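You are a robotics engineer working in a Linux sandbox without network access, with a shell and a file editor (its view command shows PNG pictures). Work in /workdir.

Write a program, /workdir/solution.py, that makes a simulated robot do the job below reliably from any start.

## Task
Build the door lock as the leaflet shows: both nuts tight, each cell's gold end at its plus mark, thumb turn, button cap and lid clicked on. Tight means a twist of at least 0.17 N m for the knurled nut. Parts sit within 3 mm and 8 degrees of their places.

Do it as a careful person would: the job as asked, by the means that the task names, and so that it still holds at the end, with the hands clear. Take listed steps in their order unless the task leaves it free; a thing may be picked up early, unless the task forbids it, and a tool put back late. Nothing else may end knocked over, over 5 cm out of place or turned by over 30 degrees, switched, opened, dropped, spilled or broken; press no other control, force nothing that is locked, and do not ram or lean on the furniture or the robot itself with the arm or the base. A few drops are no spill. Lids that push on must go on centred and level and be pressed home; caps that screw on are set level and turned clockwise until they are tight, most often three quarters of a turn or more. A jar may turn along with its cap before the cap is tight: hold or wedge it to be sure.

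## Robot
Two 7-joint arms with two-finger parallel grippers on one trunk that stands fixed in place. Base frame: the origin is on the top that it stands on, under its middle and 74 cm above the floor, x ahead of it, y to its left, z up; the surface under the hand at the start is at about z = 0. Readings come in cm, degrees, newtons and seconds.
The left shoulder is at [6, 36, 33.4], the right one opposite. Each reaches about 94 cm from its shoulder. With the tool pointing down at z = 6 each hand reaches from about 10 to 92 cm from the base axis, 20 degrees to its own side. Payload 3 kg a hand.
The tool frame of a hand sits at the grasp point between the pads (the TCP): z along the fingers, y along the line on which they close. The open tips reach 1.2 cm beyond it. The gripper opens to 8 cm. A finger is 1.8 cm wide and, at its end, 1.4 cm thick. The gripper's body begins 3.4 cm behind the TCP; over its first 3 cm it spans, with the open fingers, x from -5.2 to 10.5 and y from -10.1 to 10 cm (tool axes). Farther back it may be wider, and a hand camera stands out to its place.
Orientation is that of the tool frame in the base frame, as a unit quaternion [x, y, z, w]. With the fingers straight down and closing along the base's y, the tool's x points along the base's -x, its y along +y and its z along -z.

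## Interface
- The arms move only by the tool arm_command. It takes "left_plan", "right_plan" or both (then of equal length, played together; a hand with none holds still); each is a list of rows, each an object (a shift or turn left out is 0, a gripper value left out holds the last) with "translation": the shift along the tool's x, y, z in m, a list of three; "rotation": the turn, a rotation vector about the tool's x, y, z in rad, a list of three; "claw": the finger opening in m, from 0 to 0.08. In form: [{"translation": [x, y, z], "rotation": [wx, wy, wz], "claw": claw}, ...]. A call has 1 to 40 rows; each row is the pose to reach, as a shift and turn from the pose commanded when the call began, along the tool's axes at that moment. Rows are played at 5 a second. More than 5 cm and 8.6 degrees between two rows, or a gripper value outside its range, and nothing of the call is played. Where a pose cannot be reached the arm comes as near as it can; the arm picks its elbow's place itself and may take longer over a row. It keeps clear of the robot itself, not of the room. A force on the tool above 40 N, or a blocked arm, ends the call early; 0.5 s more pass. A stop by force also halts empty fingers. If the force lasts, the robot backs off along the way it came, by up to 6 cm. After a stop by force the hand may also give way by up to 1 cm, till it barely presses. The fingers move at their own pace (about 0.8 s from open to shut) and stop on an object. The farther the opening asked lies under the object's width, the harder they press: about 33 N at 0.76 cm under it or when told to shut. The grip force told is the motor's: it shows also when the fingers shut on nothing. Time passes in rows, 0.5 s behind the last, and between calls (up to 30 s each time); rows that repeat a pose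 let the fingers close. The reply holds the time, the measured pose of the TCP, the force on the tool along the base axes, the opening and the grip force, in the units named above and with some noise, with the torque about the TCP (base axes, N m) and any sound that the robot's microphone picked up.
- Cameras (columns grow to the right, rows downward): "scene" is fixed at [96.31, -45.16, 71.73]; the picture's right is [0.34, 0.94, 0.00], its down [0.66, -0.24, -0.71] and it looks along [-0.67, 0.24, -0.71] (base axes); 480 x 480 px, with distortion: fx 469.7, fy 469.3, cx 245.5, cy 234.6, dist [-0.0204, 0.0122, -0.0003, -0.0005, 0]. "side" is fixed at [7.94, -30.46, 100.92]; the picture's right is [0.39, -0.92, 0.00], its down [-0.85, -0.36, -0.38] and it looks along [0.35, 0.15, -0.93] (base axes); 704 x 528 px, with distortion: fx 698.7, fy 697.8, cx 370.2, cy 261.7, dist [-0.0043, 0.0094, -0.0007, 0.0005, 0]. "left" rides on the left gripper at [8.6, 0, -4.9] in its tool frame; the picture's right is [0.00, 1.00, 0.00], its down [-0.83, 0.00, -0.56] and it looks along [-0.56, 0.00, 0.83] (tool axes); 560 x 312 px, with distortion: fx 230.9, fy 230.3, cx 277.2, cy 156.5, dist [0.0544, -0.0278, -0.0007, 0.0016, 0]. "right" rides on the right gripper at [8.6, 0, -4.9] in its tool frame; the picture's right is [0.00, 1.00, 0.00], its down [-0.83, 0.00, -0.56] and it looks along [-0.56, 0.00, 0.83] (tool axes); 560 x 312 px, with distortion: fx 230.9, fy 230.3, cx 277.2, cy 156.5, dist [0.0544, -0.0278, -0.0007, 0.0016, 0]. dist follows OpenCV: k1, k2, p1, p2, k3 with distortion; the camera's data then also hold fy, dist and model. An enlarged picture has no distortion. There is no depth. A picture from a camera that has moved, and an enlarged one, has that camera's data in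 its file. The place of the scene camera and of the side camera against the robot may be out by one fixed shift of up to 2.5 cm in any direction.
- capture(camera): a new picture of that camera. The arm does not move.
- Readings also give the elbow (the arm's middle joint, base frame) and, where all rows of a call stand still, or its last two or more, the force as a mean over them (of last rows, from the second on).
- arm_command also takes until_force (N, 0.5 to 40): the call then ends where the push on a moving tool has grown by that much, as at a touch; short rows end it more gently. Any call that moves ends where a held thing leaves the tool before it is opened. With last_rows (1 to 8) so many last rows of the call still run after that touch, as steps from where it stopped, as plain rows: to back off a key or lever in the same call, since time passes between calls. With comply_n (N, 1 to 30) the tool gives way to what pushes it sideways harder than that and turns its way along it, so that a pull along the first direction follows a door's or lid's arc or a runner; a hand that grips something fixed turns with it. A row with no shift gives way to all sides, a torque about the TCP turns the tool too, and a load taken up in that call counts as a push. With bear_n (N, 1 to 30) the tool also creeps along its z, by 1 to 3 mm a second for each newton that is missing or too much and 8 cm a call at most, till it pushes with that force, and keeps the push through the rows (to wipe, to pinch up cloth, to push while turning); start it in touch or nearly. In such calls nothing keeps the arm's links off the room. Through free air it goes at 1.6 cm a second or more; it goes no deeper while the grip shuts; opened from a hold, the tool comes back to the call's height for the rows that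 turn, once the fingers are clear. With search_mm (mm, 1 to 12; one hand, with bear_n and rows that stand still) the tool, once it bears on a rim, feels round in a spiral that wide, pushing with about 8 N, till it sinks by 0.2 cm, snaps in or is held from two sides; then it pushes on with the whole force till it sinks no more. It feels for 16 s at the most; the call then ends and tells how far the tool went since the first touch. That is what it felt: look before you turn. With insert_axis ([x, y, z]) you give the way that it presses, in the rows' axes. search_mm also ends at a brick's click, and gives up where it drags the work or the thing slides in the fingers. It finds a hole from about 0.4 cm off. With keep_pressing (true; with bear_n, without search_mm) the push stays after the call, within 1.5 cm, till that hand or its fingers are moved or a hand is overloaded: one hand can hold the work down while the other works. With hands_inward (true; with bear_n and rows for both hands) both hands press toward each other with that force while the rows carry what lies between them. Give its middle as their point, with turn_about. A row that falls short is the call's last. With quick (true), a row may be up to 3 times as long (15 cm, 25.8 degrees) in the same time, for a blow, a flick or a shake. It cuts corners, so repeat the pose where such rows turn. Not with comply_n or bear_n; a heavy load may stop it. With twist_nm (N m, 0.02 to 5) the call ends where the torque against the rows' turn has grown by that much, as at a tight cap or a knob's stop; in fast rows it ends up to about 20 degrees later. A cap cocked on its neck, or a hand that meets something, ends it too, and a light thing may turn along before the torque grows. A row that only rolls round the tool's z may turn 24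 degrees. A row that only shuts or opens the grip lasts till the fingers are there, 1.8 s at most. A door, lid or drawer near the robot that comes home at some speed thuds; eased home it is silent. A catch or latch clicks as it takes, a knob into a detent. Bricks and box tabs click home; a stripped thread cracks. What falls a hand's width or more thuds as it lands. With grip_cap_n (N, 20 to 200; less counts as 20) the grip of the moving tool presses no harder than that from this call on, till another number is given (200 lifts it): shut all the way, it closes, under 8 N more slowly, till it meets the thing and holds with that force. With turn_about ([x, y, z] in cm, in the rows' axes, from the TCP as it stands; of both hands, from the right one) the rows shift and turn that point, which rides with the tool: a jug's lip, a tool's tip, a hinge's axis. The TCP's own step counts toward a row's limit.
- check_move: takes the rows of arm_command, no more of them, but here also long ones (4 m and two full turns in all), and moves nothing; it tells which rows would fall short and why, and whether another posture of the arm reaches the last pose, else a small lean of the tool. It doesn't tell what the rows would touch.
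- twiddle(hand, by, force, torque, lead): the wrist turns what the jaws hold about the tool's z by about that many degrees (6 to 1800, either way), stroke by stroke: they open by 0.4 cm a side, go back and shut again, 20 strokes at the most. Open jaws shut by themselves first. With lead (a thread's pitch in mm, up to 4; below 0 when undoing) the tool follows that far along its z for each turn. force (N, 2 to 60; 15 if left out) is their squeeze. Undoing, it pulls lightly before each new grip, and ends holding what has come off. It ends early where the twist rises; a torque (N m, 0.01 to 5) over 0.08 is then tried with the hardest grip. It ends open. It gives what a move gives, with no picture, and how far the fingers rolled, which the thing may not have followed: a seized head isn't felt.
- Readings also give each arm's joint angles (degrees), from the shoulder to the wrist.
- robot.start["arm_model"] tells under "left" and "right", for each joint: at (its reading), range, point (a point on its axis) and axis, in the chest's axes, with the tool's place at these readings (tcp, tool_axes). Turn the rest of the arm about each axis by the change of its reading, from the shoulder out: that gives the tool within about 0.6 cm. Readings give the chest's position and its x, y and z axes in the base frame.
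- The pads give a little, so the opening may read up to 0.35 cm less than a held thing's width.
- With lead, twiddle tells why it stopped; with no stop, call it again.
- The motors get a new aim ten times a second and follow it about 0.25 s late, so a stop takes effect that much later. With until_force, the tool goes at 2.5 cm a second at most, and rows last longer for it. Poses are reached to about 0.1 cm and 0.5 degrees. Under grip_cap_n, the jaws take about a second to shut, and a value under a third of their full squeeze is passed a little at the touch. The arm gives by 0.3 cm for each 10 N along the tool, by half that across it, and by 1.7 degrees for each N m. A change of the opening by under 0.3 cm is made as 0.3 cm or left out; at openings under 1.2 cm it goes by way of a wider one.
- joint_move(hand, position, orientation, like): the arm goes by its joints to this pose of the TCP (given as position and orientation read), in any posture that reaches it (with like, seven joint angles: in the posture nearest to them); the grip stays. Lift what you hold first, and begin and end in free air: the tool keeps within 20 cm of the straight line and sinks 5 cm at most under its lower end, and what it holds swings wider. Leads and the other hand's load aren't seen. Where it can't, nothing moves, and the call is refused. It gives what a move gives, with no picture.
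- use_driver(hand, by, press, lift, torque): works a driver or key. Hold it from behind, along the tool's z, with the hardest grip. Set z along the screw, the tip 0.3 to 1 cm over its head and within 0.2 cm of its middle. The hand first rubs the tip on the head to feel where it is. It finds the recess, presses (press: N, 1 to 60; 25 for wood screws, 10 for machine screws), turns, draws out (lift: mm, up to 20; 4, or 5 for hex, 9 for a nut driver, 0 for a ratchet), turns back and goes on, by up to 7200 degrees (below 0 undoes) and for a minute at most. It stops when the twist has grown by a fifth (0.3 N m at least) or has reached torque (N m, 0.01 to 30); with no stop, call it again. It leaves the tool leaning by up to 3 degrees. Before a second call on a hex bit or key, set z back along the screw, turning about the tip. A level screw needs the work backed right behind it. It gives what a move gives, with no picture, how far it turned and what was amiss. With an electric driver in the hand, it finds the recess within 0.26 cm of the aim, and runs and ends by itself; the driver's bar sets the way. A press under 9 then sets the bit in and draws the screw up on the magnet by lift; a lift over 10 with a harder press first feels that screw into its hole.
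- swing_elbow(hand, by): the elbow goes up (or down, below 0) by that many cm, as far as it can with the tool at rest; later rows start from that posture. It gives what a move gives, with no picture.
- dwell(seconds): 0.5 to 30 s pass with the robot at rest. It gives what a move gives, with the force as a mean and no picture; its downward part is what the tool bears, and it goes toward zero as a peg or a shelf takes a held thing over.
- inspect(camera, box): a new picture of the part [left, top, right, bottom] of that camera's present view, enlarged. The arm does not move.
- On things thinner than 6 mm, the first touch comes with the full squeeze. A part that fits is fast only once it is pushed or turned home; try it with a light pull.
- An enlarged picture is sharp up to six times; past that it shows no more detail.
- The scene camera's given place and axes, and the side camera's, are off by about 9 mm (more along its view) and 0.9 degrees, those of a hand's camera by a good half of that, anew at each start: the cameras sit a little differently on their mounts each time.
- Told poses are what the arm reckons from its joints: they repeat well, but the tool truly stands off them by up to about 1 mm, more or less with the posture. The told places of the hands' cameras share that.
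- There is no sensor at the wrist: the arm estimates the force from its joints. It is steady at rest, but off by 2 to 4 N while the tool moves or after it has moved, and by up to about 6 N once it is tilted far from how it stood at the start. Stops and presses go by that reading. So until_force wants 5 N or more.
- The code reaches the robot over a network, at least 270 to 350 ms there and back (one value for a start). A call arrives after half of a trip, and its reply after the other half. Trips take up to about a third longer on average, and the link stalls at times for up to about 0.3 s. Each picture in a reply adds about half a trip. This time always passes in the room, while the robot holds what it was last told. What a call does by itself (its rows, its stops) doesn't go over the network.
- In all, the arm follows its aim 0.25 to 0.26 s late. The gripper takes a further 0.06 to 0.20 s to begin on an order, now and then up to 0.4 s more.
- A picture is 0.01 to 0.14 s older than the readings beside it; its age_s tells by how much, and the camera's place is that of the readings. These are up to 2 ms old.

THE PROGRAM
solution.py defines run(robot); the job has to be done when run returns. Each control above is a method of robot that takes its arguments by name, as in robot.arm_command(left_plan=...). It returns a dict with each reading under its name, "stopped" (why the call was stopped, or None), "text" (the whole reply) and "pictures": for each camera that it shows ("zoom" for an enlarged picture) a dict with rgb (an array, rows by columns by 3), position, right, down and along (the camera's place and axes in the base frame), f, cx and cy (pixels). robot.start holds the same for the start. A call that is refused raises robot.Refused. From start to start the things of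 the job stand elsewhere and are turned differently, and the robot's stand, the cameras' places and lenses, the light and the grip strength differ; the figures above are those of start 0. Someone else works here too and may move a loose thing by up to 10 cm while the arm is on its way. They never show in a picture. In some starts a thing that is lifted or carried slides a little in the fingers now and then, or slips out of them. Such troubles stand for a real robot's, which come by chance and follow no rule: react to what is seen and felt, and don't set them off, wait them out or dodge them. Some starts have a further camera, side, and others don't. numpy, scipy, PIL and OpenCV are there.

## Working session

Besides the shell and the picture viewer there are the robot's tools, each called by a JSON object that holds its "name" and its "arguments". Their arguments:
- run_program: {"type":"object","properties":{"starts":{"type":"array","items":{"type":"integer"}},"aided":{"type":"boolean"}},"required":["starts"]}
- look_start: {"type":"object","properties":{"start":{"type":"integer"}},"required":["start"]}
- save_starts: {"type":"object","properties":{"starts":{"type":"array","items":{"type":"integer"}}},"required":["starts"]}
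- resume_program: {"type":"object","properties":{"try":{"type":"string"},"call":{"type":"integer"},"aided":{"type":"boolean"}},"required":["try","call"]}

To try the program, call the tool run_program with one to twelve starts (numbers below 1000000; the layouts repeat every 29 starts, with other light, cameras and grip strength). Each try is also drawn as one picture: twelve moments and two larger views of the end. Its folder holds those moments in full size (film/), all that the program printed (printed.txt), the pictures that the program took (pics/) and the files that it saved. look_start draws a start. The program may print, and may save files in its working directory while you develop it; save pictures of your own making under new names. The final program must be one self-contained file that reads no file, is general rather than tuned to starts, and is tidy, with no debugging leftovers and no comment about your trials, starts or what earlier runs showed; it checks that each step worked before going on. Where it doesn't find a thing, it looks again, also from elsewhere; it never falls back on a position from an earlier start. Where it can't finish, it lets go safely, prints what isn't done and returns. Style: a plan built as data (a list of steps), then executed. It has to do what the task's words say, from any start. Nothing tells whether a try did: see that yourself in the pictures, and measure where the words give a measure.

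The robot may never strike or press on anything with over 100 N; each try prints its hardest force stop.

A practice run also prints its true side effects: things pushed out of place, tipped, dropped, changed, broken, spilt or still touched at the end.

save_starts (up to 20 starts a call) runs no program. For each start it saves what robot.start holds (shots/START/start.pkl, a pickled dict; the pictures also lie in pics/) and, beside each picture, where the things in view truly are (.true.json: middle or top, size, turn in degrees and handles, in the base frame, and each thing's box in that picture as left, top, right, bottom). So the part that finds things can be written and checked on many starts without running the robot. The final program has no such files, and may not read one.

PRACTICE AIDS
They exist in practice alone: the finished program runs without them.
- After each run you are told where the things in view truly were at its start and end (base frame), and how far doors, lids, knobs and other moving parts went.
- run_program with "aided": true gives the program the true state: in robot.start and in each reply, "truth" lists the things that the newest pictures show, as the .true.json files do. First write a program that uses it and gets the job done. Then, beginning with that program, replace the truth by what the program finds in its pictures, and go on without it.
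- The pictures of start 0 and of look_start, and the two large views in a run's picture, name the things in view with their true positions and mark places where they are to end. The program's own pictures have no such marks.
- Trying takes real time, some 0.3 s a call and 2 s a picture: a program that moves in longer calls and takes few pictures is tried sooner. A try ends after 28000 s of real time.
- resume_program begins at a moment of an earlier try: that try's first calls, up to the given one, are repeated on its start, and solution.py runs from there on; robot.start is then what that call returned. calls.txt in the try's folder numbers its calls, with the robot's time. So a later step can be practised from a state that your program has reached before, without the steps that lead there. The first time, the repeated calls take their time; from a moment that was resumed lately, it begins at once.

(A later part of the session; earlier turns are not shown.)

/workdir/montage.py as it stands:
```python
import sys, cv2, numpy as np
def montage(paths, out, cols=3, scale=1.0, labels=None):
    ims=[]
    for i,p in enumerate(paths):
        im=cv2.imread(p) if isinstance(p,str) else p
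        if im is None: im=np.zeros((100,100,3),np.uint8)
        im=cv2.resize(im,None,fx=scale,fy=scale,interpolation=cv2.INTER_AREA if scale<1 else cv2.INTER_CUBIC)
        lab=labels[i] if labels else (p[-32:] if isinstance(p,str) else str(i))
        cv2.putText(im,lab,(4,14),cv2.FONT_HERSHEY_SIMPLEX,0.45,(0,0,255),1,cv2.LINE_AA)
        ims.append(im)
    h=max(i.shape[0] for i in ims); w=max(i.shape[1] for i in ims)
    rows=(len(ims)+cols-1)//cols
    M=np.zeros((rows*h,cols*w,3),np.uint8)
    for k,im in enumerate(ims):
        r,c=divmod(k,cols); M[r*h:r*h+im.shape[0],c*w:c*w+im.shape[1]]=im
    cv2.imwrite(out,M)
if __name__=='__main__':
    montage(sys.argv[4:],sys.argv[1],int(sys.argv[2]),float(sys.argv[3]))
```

```bash
cd /workdir && ls -la && wc -l src/*.py solution.py && cat build.py && cat exp/dev.py exp/full.py
```

```text
total 424
drwxr-xr-x 10 agent agent  4096 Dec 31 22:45 .
drwxr-xr-x 22 root  root   4096 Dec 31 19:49 ..
-rw-r--r--  1 agent agent   393 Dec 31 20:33 build.py
-rw-r--r--  1 agent agent  2149 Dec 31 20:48 colours.py
-rw-r--r--  1 agent agent  3919 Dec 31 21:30 dev.py
drwxr-xr-x  2 agent agent  4096 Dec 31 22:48 exp
-rw-r--r--  1 agent agent  4267 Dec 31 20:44 fitparts.py
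-rw-r--r--  1 agent agent  3230 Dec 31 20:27 fitplate.py
-rw-r--r--  1 agent agent  2167 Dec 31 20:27 fitplate2.py
-rw-r--r--  1 agent agent  1214 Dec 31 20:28 fitplate3.py
-rw-r--r--  1 agent agent   431 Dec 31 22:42 grab.py
-rw-r--r--  1 agent agent  1107 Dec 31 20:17 lay.py
-rw-r--r--  1 agent agent  2403 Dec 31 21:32 lib.py
-rw-r--r--  1 agent agent   457 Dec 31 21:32 m9.pkl
-rw-r--r--  1 agent agent   913 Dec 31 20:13 montage.py
-rw-r--r--  1 agent agent  5907 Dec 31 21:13 o1.txt
-rw-r--r--  1 agent agent  5232 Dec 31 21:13 o2.txt
-rw-r--r--  1 agent agent  1435 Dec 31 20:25 ortho.py
drwxr-xr-x  2 agent agent  4096 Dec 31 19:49 pics
-rw-r--r--  1 agent agent  1778 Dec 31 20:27 plate0.pkl
-rw-r--r--  1 agent agent  3184 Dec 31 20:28 plate_cam.pkl
-rw-r--r--  1 agent agent  3184 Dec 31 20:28 plate_tool.pkl
-rw-r--r--  1 agent agent  6602 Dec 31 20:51 plates.pkl
drwxr-xr-x 29 agent agent  4096 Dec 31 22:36 runs
drwxr-xr-x 42 agent agent  4096 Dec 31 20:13 shots
-rw-r--r--  1 agent agent   389 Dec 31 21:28 show.py
-rw-r--r--  1 agent agent   539 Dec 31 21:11 showplan.sh
-rw-r--r--  1 agent agent 88580 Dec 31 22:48 solution.py
-rw-r--r--  1 agent agent 56786 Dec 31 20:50 spots.pkl
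drwxr-xr-x  2 agent agent  4096 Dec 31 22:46 src
drwxr-xr-x  2 agent agent  4096 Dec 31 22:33 src_v1
drwxr-xr-x  3 agent agent  4096 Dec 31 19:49 start0
-rw-r--r--  1 agent agent   257 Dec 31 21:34 t_a.py
-rw-r--r--  1 agent agent  2009 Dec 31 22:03 t_align.py
-rw-r--r--  1 agent agent  2076 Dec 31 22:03 t_align2.py
-rw-r--r--  1 agent agent   801 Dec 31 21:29 t_an.py
-rw-r--r--  1 agent agent  1214 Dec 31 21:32 t_an2.py
-rw-r--r--  1 agent agent   321 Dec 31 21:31 t_an3.py
-rw-r--r--  1 agent agent   946 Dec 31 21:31 t_an4.py
-rw-r--r--  1 agent agent  1421 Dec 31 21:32 t_an5.py
-rw-r--r--  1 agent agent  1323 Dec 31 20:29 t_arm.py
-rw-r--r--  1 agent agent   447 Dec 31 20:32 t_arm2.py
-rw-r--r--  1 agent agent   620 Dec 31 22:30 t_b2.py
-rw-r--r--  1 agent agent  3131 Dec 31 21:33 t_base.py
-rw-r--r--  1 agent agent  1332 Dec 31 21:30 t_bias.py
-rw-r--r--  1 agent agent  1043 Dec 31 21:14 t_cal.py
-rw-r--r--  1 agent agent   968 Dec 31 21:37 t_cal2.py
-rw-r--r--  1 agent agent  1536 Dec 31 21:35 t_cover.py
-rw-r--r--  1 agent agent  1492 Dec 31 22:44 t_ex.py
-rw-r--r--  1 agent agent   549 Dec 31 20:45 t_fing.py
-rw-r--r--  1 agent agent  1533 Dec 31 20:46 t_fing2.py
-rw-r--r--  1 agent agent   692 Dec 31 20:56 t_fit.py
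-rw-r--r--  1 agent agent   528 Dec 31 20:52 t_leaf.py
-rw-r--r--  1 agent agent   665 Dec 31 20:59 t_mount.py
-rw-r--r--  1 agent agent   598 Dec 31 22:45 t_one.py
-rw-r--r--  1 agent agent   517 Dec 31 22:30 t_park.py
-rw-r--r--  1 agent agent  1409 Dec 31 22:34 t_plan.py
-rw-r--r--  1 agent agent   803 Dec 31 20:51 t_plates.py
-rw-r--r--  1 agent agent   992 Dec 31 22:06 t_rack.py
-rw-r--r--  1 agent agent   653 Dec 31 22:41 t_ref.py
-rw-r--r--  1 agent agent   588 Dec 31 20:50 t_spot.py
-rw-r--r--  1 agent agent  1239 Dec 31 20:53 t_spot2.py
-rw-r--r--  1 agent agent   652 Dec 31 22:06 t_spread.py
-rw-r--r--  1 agent agent   834 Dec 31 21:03 t_why.py
-rw-r--r--  1 agent agent   667 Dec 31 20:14 truth.py
drwxr-xr-x  2 agent agent  4096 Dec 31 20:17 view
-rw-r--r--  1 agent agent  2305 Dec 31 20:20 xlib.py
   220 src/a_geom.py
   134 src/b_arm.py
   254 src/c_motion.py
   165 src/d_shapes.py
   280 src/e_vision.py
    70 src/f_bench.py
   145 src/g_carry.py
   201 src/h_look.py
    35 src/i_steps.py
   248 src/j_work.py
  1806 solution.py
  3558 total
"""build.py [extra files...]: solution.py = src/[a-z]_*.py (only those up to letter given by -u) + extra"""
import sys,glob
args=sys.argv[1:]; upto='z'
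if args and args[0]=='-u': upto=args[1]; args=args[2:]
files=[f for f in sorted(glob.glob('/workdir/src/?_*.py')) if f.split('/')[-1][0]<=upto]+args
open('/workdir/solution.py','w').write(''.join(open(f).read() for f in files))
print(files)

import pickle, time as _time, traceback
LOG=[]; NOTE=['']; CALLS=[0]
def said(link): return ' | '.join(l for l in link.readings['text'].split('\n') if not l.startswith(('t:','left_','right_','chest','left joints','right joints')))[:400]
def _f(a):
    if isinstance(a,np.ndarray): return '['+' '.join(f'{x:.2f}' for x in a.ravel())+']'
    return f'{a:.2f}' if isinstance(a,(float,np.floating)) else str(a)
_TR=open('trace.txt','w')
def trace(*a): print(f'{CALLS[0]}:',*map(_f,a),file=_TR,flush=True); NOTE[0]=a[0]
_call=Link.call
def _logged(self,control,**k):
    CALLS[0]+=1
    try: r=_call(self,control,**k)
    except Refusal as e:
        CALLS[0]-=1; trace('REFUSED',control,str(e)[-70:],np.array(k.get('position',[0.])),np.array(k.get('like',[0.]))); raise
    if r.get('heard') or r.get('stopped') and 'as much as was asked' not in str(r['stopped']): trace('   >>',control,r.get('heard'),str(r.get('stopped'))[:200])
    for c,p in r.get('pictures',{}).items():
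        LOG.append(dict(call=CALLS[0],cam=k.get('camera'),box=k.get('box'),pic=dict(p,rgb=cv2.imencode('.png',p['rgb'])[1]),read={a:b for a,b in self.readings.items() if a not in('pictures','arm_model')},state=STATE()))
    return r
Link.call=_logged
B=[None]
def STATE():
    b=B[0]
    return b and dict(things=[(t.kind.name,t.at.copy(),t.fitted) for t in b.bench.things],mount={h:a.mount.copy() for h,a in b.arms.items()})
def save(): pickle.dump(LOG,open('log.pkl','wb'))
_KIND={'dead bolt':BOLT,'round buzzer':BUZZER,'worm motor':MOTOR,'large gear':LARGE_GEAR,'small gear':SMALL_GEAR,'circuit board':BOARD,'lock cover':COVER,'teal cell':CELL,'knurled nut':NUT,'thumb turn':TURN,'red button cap':CAP,'battery lid':LID}
def truth_things(robot):
    out={}
    for t in robot.start['truth']:
        if t['name'] in _KIND:
            k=_KIND[t['name']]; z=t['centre'][2]-t['size'][2]/2; T=pose((*t['centre'][:2],z if z>.12 else 0),t['yaw'])
            out[tuple(t['centre'])]=Thing(k,T@shift(-1.12) if k is MOTOR else T)
    return list(out.values())
def true_now(link,kind):
    out=[]
    for t in link.readings.get('truth',[]):
        if _KIND.get(t['name']) is kind:
            T=pose(t['centre'],t['yaw'])@shift(z=-t['size'][2]/2); out.append((T@shift(-1.12) if kind is MOTOR else T,t.get('tilt',0)))
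    return out
def truly(link,kind,at):
    c=true_now(link,kind)
    if not c: return ''
    T,tilt=min(c,key=lambda T:norm((T[0]-at)[:3,3])); d=(at-T)[:3,3]
    return f"{'TRUE' if norm(d)<1.2 else 'FALSE'} {_f(d)} {wrap(yaw_of(at)-yaw_of(T),kind.period):.0f} tilt {tilt}"
def _tinit(self,*a): Exception.__init__(self,*a); trace('   !! trouble:',*a)
Trouble.__init__=_tinit

_run=run
def run(robot):
    c0=_time.process_time()
    for c,p in robot.start['pictures'].items(): LOG.append(dict(call=-1-len(LOG),cam=c,box=None,pic=dict(p,rgb=cv2.imencode('.png',p['rgb'])[1]),read={a:v for a,v in robot.start.items() if a not in('pictures','arm_model')},state=None))
    try: _run(robot)
    except Exception: trace(traceback.format_exc()); print('CRASH',traceback.format_exc()[-300:])
    save(); trace('END cpu',_time.process_time()-c0)
```

```bash
cd /workdir && cat src/a_geom.py src/b_arm.py
```

```text
"""Builds the door lock of the leaflet with two arms and their hand cameras.

Lengths are in cm and angles in degrees unless a name says otherwise. A pose is a 4 x 4 matrix.
"""
import itertools
from contextlib import suppress
from dataclasses import dataclass, replace
from functools import cache, cached_property

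import cv2
import numpy as np
from scipy import ndimage
from scipy.spatial import ConvexHull
from scipy.spatial.distance import cdist
from scipy.spatial.transform import Rotation


# ---------------------------------------------------------------- poses

def pose(xyz=(0, 0, 0), yaw=0.0):
    """A shift and a turn about z."""
    c, s = np.cos(np.radians(yaw)), np.sin(np.radians(yaw))
    return np.array([[c, -s, 0, xyz[0]], [s, c, 0, xyz[1]], [0, 0, 1, xyz[2]], [0, 0, 0, 1.0]])


def shift(x=0.0, y=0.0, z=0.0):
    return pose((x, y, z))


def twist(v):
    """The pose given by three shifts and a rotation vector."""
    T = pose(v[:3])
    T[:3, :3] = cv2.Rodrigues(np.radians(np.array(v[3:6], float)))[0]
    return T


def turn(x=0.0, y=0.0, z=0.0):
    return twist([0, 0, 0, x, y, z])


def untwist(T):
    return np.r_[T[:3, 3], Rotation.from_matrix(T[:3, :3]).as_rotvec(degrees=True)]


def inv(T):
    out = np.eye(4)
    out[:3, :3] = T[:3, :3].T
    out[:3, 3] = -T[:3, :3].T @ T[:3, 3]
    return out


def apply(T, points):
    return np.asarray(points, float) @ T[:3, :3].T + T[:3, 3]


def yaw_of(T):
    return np.degrees(np.arctan2(T[1, 0], T[0, 0]))


def wrap(angle, period=360.0):
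    return (angle + period / 2) % period - period / 2


def norm(v, axis=-1):
    return np.sqrt(np.sum(np.square(v), axis=axis))


# ---------------------------------------------------------------- shapes

class Solid:
    """A convex piece of one colour. A flat one is a mark on a face that looks along `facing`.

    The outline of a piece that is not `sharp` does not show as a clean edge.
    """

    def __init__(self, points, colour, facing=None, sharp=True):
        self.points = np.array(points, float)
        self.colour, self.sharp = colour, sharp
        self.facing = None if facing is None else np.array(facing, float)
        self._planes = None

    @property
    def planes(self):
        if self._planes is None:
            self._planes = np.unique(ConvexHull(self.points).equations.round(5), axis=0)
        return self._planes

    def moved(self, T):
        facing = None if self.facing is None else T[:3, :3] @ self.facing
        out = Solid(apply(T, self.points), self.colour, facing, self.sharp)
        if facing is None:
            out._planes = self.planes @ inv(T)
        return out

    def skin(self, spacing):
        """Points on the surface, about `spacing` apart."""
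        found = []
        for a, b, c in self.points[ConvexHull(self.points).simplices]:
            n = int(max(norm(b - a), norm(c - a)) / spacing * 1.5) + 1
            u, v = np.nonzero(np.add.outer(np.arange(n + 1), np.arange(n + 1)) <= n)
            found.append(a + np.outer(u / n, b - a) + np.outer(v / n, c - a))
        found = np.vstack(found)
        found = found[np.argsort(-norm(found - self.points.mean(0)))]
        return found[np.unique(np.round(found / spacing), axis=0, return_index=True)[1]]


def circle(x, y, z, r, n=28):
    a = np.arange(n) * 2 * np.pi / n
    r = r * (1 + (np.pi / n) ** 2 / 3)
    return np.c_[x + r * np.cos(a), y + r * np.sin(a), np.full(n, z, float)]


def block(x, y, z, colour, bevel=0.0):
    """A box between the limits x, y and z, with its edges rounded by `bevel`."""
    inner = np.array(list(itertools.product(*[(lo + bevel, hi - bevel) for lo, hi in (x, y, z)])))
    if not bevel:
        return Solid(inner, colour)
    out = np.sign(inner - inner.mean(0))
    ways = np.array([w for w in itertools.product((0, 1), repeat=3) if any(w)], float)
    ways /= norm(ways)[:, None]
    return Solid((inner[:, None] + bevel * out[:, None] * ways).reshape(-1, 3), colour)


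def rod(x, y, z, r, colour, bevel=0.0):
    """An upright cylinder between the heights z, with its top edge cut by `bevel`."""
    rings = [circle(x, y, z[0], r), circle(x, y, z[1] - bevel, r)]
    return Solid(np.vstack(rings + ([circle(x, y, z[1], r - bevel)] if bevel else [])), colour)


def disc(x, y, z, r, colour):
    return Solid(circle(x, y, z, r), colour, (0, 0, 1))


def patch(x, y, z, colour, sharp=True):
    return Solid([(u, v, z) for u in x for v in y], colour, (0, 0, 1), sharp)


def placed(solids, T):
    return [s.moved(T) for s in solids]


def blocked(eye, points, solids):
    """Which of the points are hidden from the eye by any of the solids."""
    rays = points - eye
    lengths = norm(rays)
    hidden = np.zeros(len(points), bool)
    for s in solids:
        if s.facing is not None:
            continue
        middle = s.points.mean(0) - eye
        reach = np.max(norm(s.points - eye - middle))
        near = np.flatnonzero((middle @ middle - (rays @ middle / lengths) ** 2 < reach ** 2) & ~hidden)
        if len(near):
            rate = rays[near] @ s.planes[:, :3].T
            gap = -(s.planes[:, :3] @ eye + s.planes[:, 3] + 0.008)
            t = gap / np.where(np.abs(rate) < 1e-9, 1e-9, rate)
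            enter = np.where(rate < -1e-9, t, 0).max(1)
            hidden[near] = enter < np.where(rate < -1e-9, 1, t).min(1).clip(None, 1)
    return hidden


# ---------------------------------------------------------------- pictures

class Picture:
    """A picture with the model of its camera. `at` is the camera's pose: x right, y down, z ahead.

    A hand's picture also knows the pose of the tool.
    """

    def __init__(self, data):
        self.rgb = data['rgb']
        self.height, self.width = self.rgb.shape[:2]
        self.focal = np.array([data['f'], data.get('fy', data['f'])], float)
        self.centre = np.array([data['cx'], data['cy']], float)
        self.dist = np.array(data.get('dist', np.zeros(5)), float)
        self.told = pose(data['position'])
        axes = np.column_stack([data['right'], data['down'], data['along']])
        self.told[:3, :3] = Rotation.from_matrix(axes).as_matrix()
        self.at, self.tool = self.told, None
        self.shades = {}

    @cached_property
    def light(self):
        """The picture in linear light, in which blur leaves an edge in its place."""
        return cv2.GaussianBlur((self.rgb.astype(np.float32) / 255) ** 2.2, (0, 0), 0.7)

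    def pixels(self, local):
        """Where points in the camera's own frame show."""
        xy = local[..., :2] / np.maximum(local[..., 2:], 1e-2)
        if self.dist.any():
            k1, k2, p1, p2, _ = self.dist
            x, y = xy[..., 0].clip(-3, 3), xy[..., 1].clip(-3, 3)
            r2 = np.minimum(x * x + y * y, 2.3)
            gain = 1 + k1 * r2 + k2 * r2 * r2
            xy = np.stack([x * gain + 2 * p1 * x * y + p2 * (r2 + 2 * x * x),
                           y * gain + 2 * p2 * x * y + p1 * (r2 + 2 * y * y)], -1)
        return xy * self.focal + self.centre - 0.5

    def project(self, points):
        return self.pixels(apply(inv(self.at), points))

    def inside(self, uv, border=0):
        return np.all((uv >= border) & (uv <= [self.width - 1 - border, self.height - 1 - border]), axis=-1)

    def on_level(self, uv, z):
        """The points at height z that show at these pixels."""
        K = np.array([[self.focal[0], 0, self.centre[0] - 0.5], [0, self.focal[1], self.centre[1] - 0.5], [0, 0, 1]])
        xy = cv2.undistortPoints(np.array(uv, float).reshape(-1, 1, 2), K, self.dist)[:, 0]
        rays = np.c_[xy, np.ones(len(xy))] @ self.at[:3, :3].T
        return self.at[:3, 3] + rays * ((z - self.at[2, 3]) / np.minimum(rays[:, 2], -1e-3))[:, None]


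def tone(light):
    """Brightness with the dark tones spread, for judging contrast."""
    return np.sqrt(255 * light ** (1 / 2.2) + 12)


def sample(image, uv):
    return cv2.remap(image, uv[..., 0].astype(np.float32), uv[..., 1].astype(np.float32), cv2.INTER_LINEAR,
                     borderMode=cv2.BORDER_REPLICATE)


# ---------------------------------------------------------------- the arms
# Joint angles are kept in the right arm's sense; the left arm reads its roll joints the other way.

HANDS = ('left', 'right')
OTHER = {'left': 'right', 'right': 'left'}
SHOULDER = {'left': np.array([6.0, 36.0, 33.4]), 'right': np.array([6.0, -36.0, 33.4])}
SENSE = {'left': np.array([-1, 1, -1, 1, -1, 1, -1.0]), 'right': np.ones(7)}
MIRROR = {'left': np.array([1, -1, 1.0]), 'right': np.ones(3)}
JOINT_RANGE = np.array([[-164, 164], [-99, 99], [-164, 164], [6, 174], [-164, 164], [-33, 179], [-209, 119.0]])
LIMITS = {h: np.sort(JOINT_RANGE * SENSE[h][:, None], axis=1) for h in HANDS}
LINKS = np.array([[0, 0, 0], [0, 0, 0], [0, 0, 31.6], [8.25, 0, 0], [-8.25, 0, 38.4], [0, 0, 0], [-8.8, 0, 0]])
AXES = (2, 1, 2, 1, 2, 1, 2)
TOOL_LENGTH = 20.7
POINTING_DOWN = turn(y=180)
MOUNT = shift(8.6, 0, -4.9) @ turn(y=-34.2) @ turn(z=90)
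TIP = 1.2
EMPTY_HAND = 4.0
CARRY_HEIGHT = 16.0

# Spheres (x, y, z, radius) that cover each link in its own frame; the last list is in the tool frame.
LINK_SPHERES = [
    [(0, -7.3, 0, 5.8), (0, -3, 0, 5.8), (0, -4, -7, 5.6), (0, -1, -12.5, 5.6), (0, 0, -17, 5.8)],
    [(0, 7.3, 0, 5.8), (0, 3, 0, 5.8), (0, 4, 7, 5.6), (0, 1, 12.5, 5.6), (0, 0, 17, 5.8)],
    [(0, 0, -10, 5.8), (3, 2, -4.5, 5.8), (8.25, 6, 0, 5.5), (8.25, 2, 0, 5.7)],
    [(0, -2, 0, 5.7), (0, -6, 0, 5.5), (-5.2, -2, 4.5, 5.8), (-8.25, 0, 10, 5.8)],
    [(0, 0, -23, 5.8), (0, 3, -18.5, 5.3), (0, 6.5, -14, 3.8), (0, 8.3, -10, 3.5), (0, 9.3, -6, 3.7),
     (0, 8.3, 0, 5), (0, 4.5, 0, 5.2)],
    [(0, -0.8, 0, 5.2), (-4.5, 0, -0.5, 5.2), (-8.8, 0, -4, 5), (-8.8, 0, 1, 5)],
    [(0, 0, -13, 4.8), (0, -6, -12.3, 3), (0, 0, -7, 3.5), (0, 4, -6.7, 3.3), (0, -4, -6.7, 3.3),
     (0, 7.7, -6.3, 3), (0, -7.7, -6.3, 3), (0, 7.7, -9.5, 3), (0, -7.7, -9.5, 3),
     (-4, 0, -6, 2.5), (-4, 0, -9, 2.5), (5.3, 0, -8, 1.5), (8.8, 0, -5.9, 2.5)],
]
SPHERE_LINK = np.concatenate([[k] * len(s) for k, s in enumerate(LINK_SPHERES)])
SPHERES = np.vstack(LINK_SPHERES)
SPHERES[SPHERE_LINK == 6, 2] += TOOL_LENGTH
FOOT_SPHERES = np.array([(0, 0, 10, 5.9), (0.3, 0, 3, 7.2), (-6, 0, 5, 7.5), (-3, 5, -1, 5), (-3, -5, -1, 5),
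                         (-10.5, 4.5, 0, 5.8), (-10.5, -4.5, 0, 5.8)])
MAST_SPHERES = np.array([(0, 0, 2.5, 5.6), (3, 0, 9.5, 4.4), (-2, 0, 9.5, 4.4), (-7, 0, 9.5, 4.4)]
                        + [(0.23 * (12 - z), 0, z, 2.8) for z in np.arange(14, 76, 3.5)] + [(-17, 0, 85, 13)])
STAND_SPHERES = np.vstack([MAST_SPHERES] + [FOOT_SPHERES + [*SHOULDER[h][:2], 0, 0] for h in HANDS])


def rotations(axis, angles):
    """Rotation matrices about y (axis 1) or z (axis 2)."""
    c, s = np.cos(np.radians(angles)), np.sin(np.radians(angles))
    R = np.zeros(np.shape(angles) + (3, 3))
    i, j = (2, 0) if axis == 1 else (0, 1)
    R[..., axis, axis], R[..., i, i], R[..., j, j], R[..., j, i], R[..., i, j] = 1, c, c, s, -s
    return R


def link_frames(hand, q):
    """Axes (n, 7, 3, 3) and origins (n, 7, 3) of the links for postures q (n, 7)."""
    R, p = np.eye(3), np.tile(SHOULDER[hand], (len(q), 1))
    axes, origins = [], []
    for k in range(7):
        p = p + R @ LINKS[k]
        R = R @ rotations(AXES[k], q[:, k])
        axes.append(R)
        origins.append(p)
    return np.stack(axes, 1), np.stack(origins, 1)


def tool_pose(hand, q):
    R, p = link_frames(hand, np.array([q]))
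    T = pose(p[0, 6] + TOOL_LENGTH * R[0, 6, :, 2])
    T[:3, :3] = R[0, 6]
    return T


def tool_points(hand, q):
    R, p = link_frames(hand, q)
    return p[:, 6] + TOOL_LENGTH * R[:, 6, :, 2]


def tool_at(xyz, yaw=0.0, lean=0.0):
    """The tool pointing down, camera behind it as seen along `yaw`, tips leant toward the camera's side."""
    return pose(xyz, yaw) @ POINTING_DOWN @ turn(y=lean)


def postures(hand, T, step=4.0):
    """All postures that give this tool pose, for rolls of the last joint `step` apart."""
    q7 = np.tile(np.arange(*LIMITS[hand][6], step), 2)
    branch = np.repeat([1, -1], len(q7) // 2)
    R6 = T[:3, :3] @ rotations(2, -q7)
    back = SHOULDER[hand] - (apply(T, [0, 0, -TOOL_LENGTH]) - R6 @ LINKS[6])
    upper, fore = LINKS[2] + LINKS[3], LINKS[4]
    with np.errstate(invalid='ignore'):
        bend = np.arccos((norm(back) ** 2 - upper @ upper - fore @ fore) / (2 * norm(upper) * norm(fore)))
        q4 = np.degrees(bend + np.arctan2(upper[0], upper[2]) - np.arctan2(fore[0], fore[2]))
        v4 = -(rotations(1, -q4) @ upper + fore)
        v6 = np.einsum('nji,nj->ni', R6, back)
        q6 = np.degrees(branch * np.arccos(v4[:, 2] / np.hypot(v6[:, 0], v6[:, 2])) - np.arctan2(v6[:, 0], v6[:, 2]))
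    v5 = np.einsum('nij,nj->ni', rotations(1, q6), v6)
    q5 = np.degrees(np.arctan2(0, v4[:, 0]) - np.arctan2(v5[:, 1], v5[:, 0]))
    R3 = R6 @ rotations(1, -q6) @ rotations(2, -q5) @ rotations(1, -q4)
    q1 = np.degrees(np.arctan2(R3[:, 1, 2], R3[:, 0, 2]))
    q2 = np.degrees(np.arccos(R3[:, 2, 2].clip(-1, 1)))
    q3 = np.degrees(np.arctan2(R3[:, 2, 1], -R3[:, 2, 0]))
    q = np.vstack([np.c_[wrap(np.c_[q1 + flip, sign * q2, q3 + flip, q4, q5, q6]), q7]
                   for sign, flip in ((1, 0), (-1, 180))])
    return q[limit_room(hand, q) > 0]


def limit_room(hand, q):
    return np.minimum(q - LIMITS[hand][:, 0], LIMITS[hand][:, 1] - q).min(-1)


def follow(hand, q, T, steps=4):
    """The postures through which the least joint motion takes the tool straight to T."""
    start = tool_pose(hand, q)
    path = [np.array(q, float)]
    for k in range(1, steps + 1):
        goal, q = between(start, T, k / steps), path[-1].copy()
        for _ in range(3):
            R, p = (a[0] for a in link_frames(hand, q[None]))
            tcp = p[6] + TOOL_LENGTH * R[6, :, 2]
            axes = R[np.arange(7), :, AXES]
            J = np.c_[np.cross(axes, tcp - p), 30 * axes].T
            miss = np.r_[goal[:3, 3] - tcp, 30 * cv2.Rodrigues(goal[:3, :3] @ R[6].T)[0][:, 0]]
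            q += np.degrees(J.T @ np.linalg.solve(J @ J.T + 0.01 * np.eye(6), miss))
        path.append(q)


def between(A, B, share):
    return A @ twist(untwist(inv(A) @ B) * share)


def sphere_centres(hand, q):
    R, p = link_frames(hand, q)
    return np.einsum('nkij,kj->nki', R[:, SPHERE_LINK], SPHERES[:, :3] * MIRROR[hand]) + p[:, SPHERE_LINK]
```

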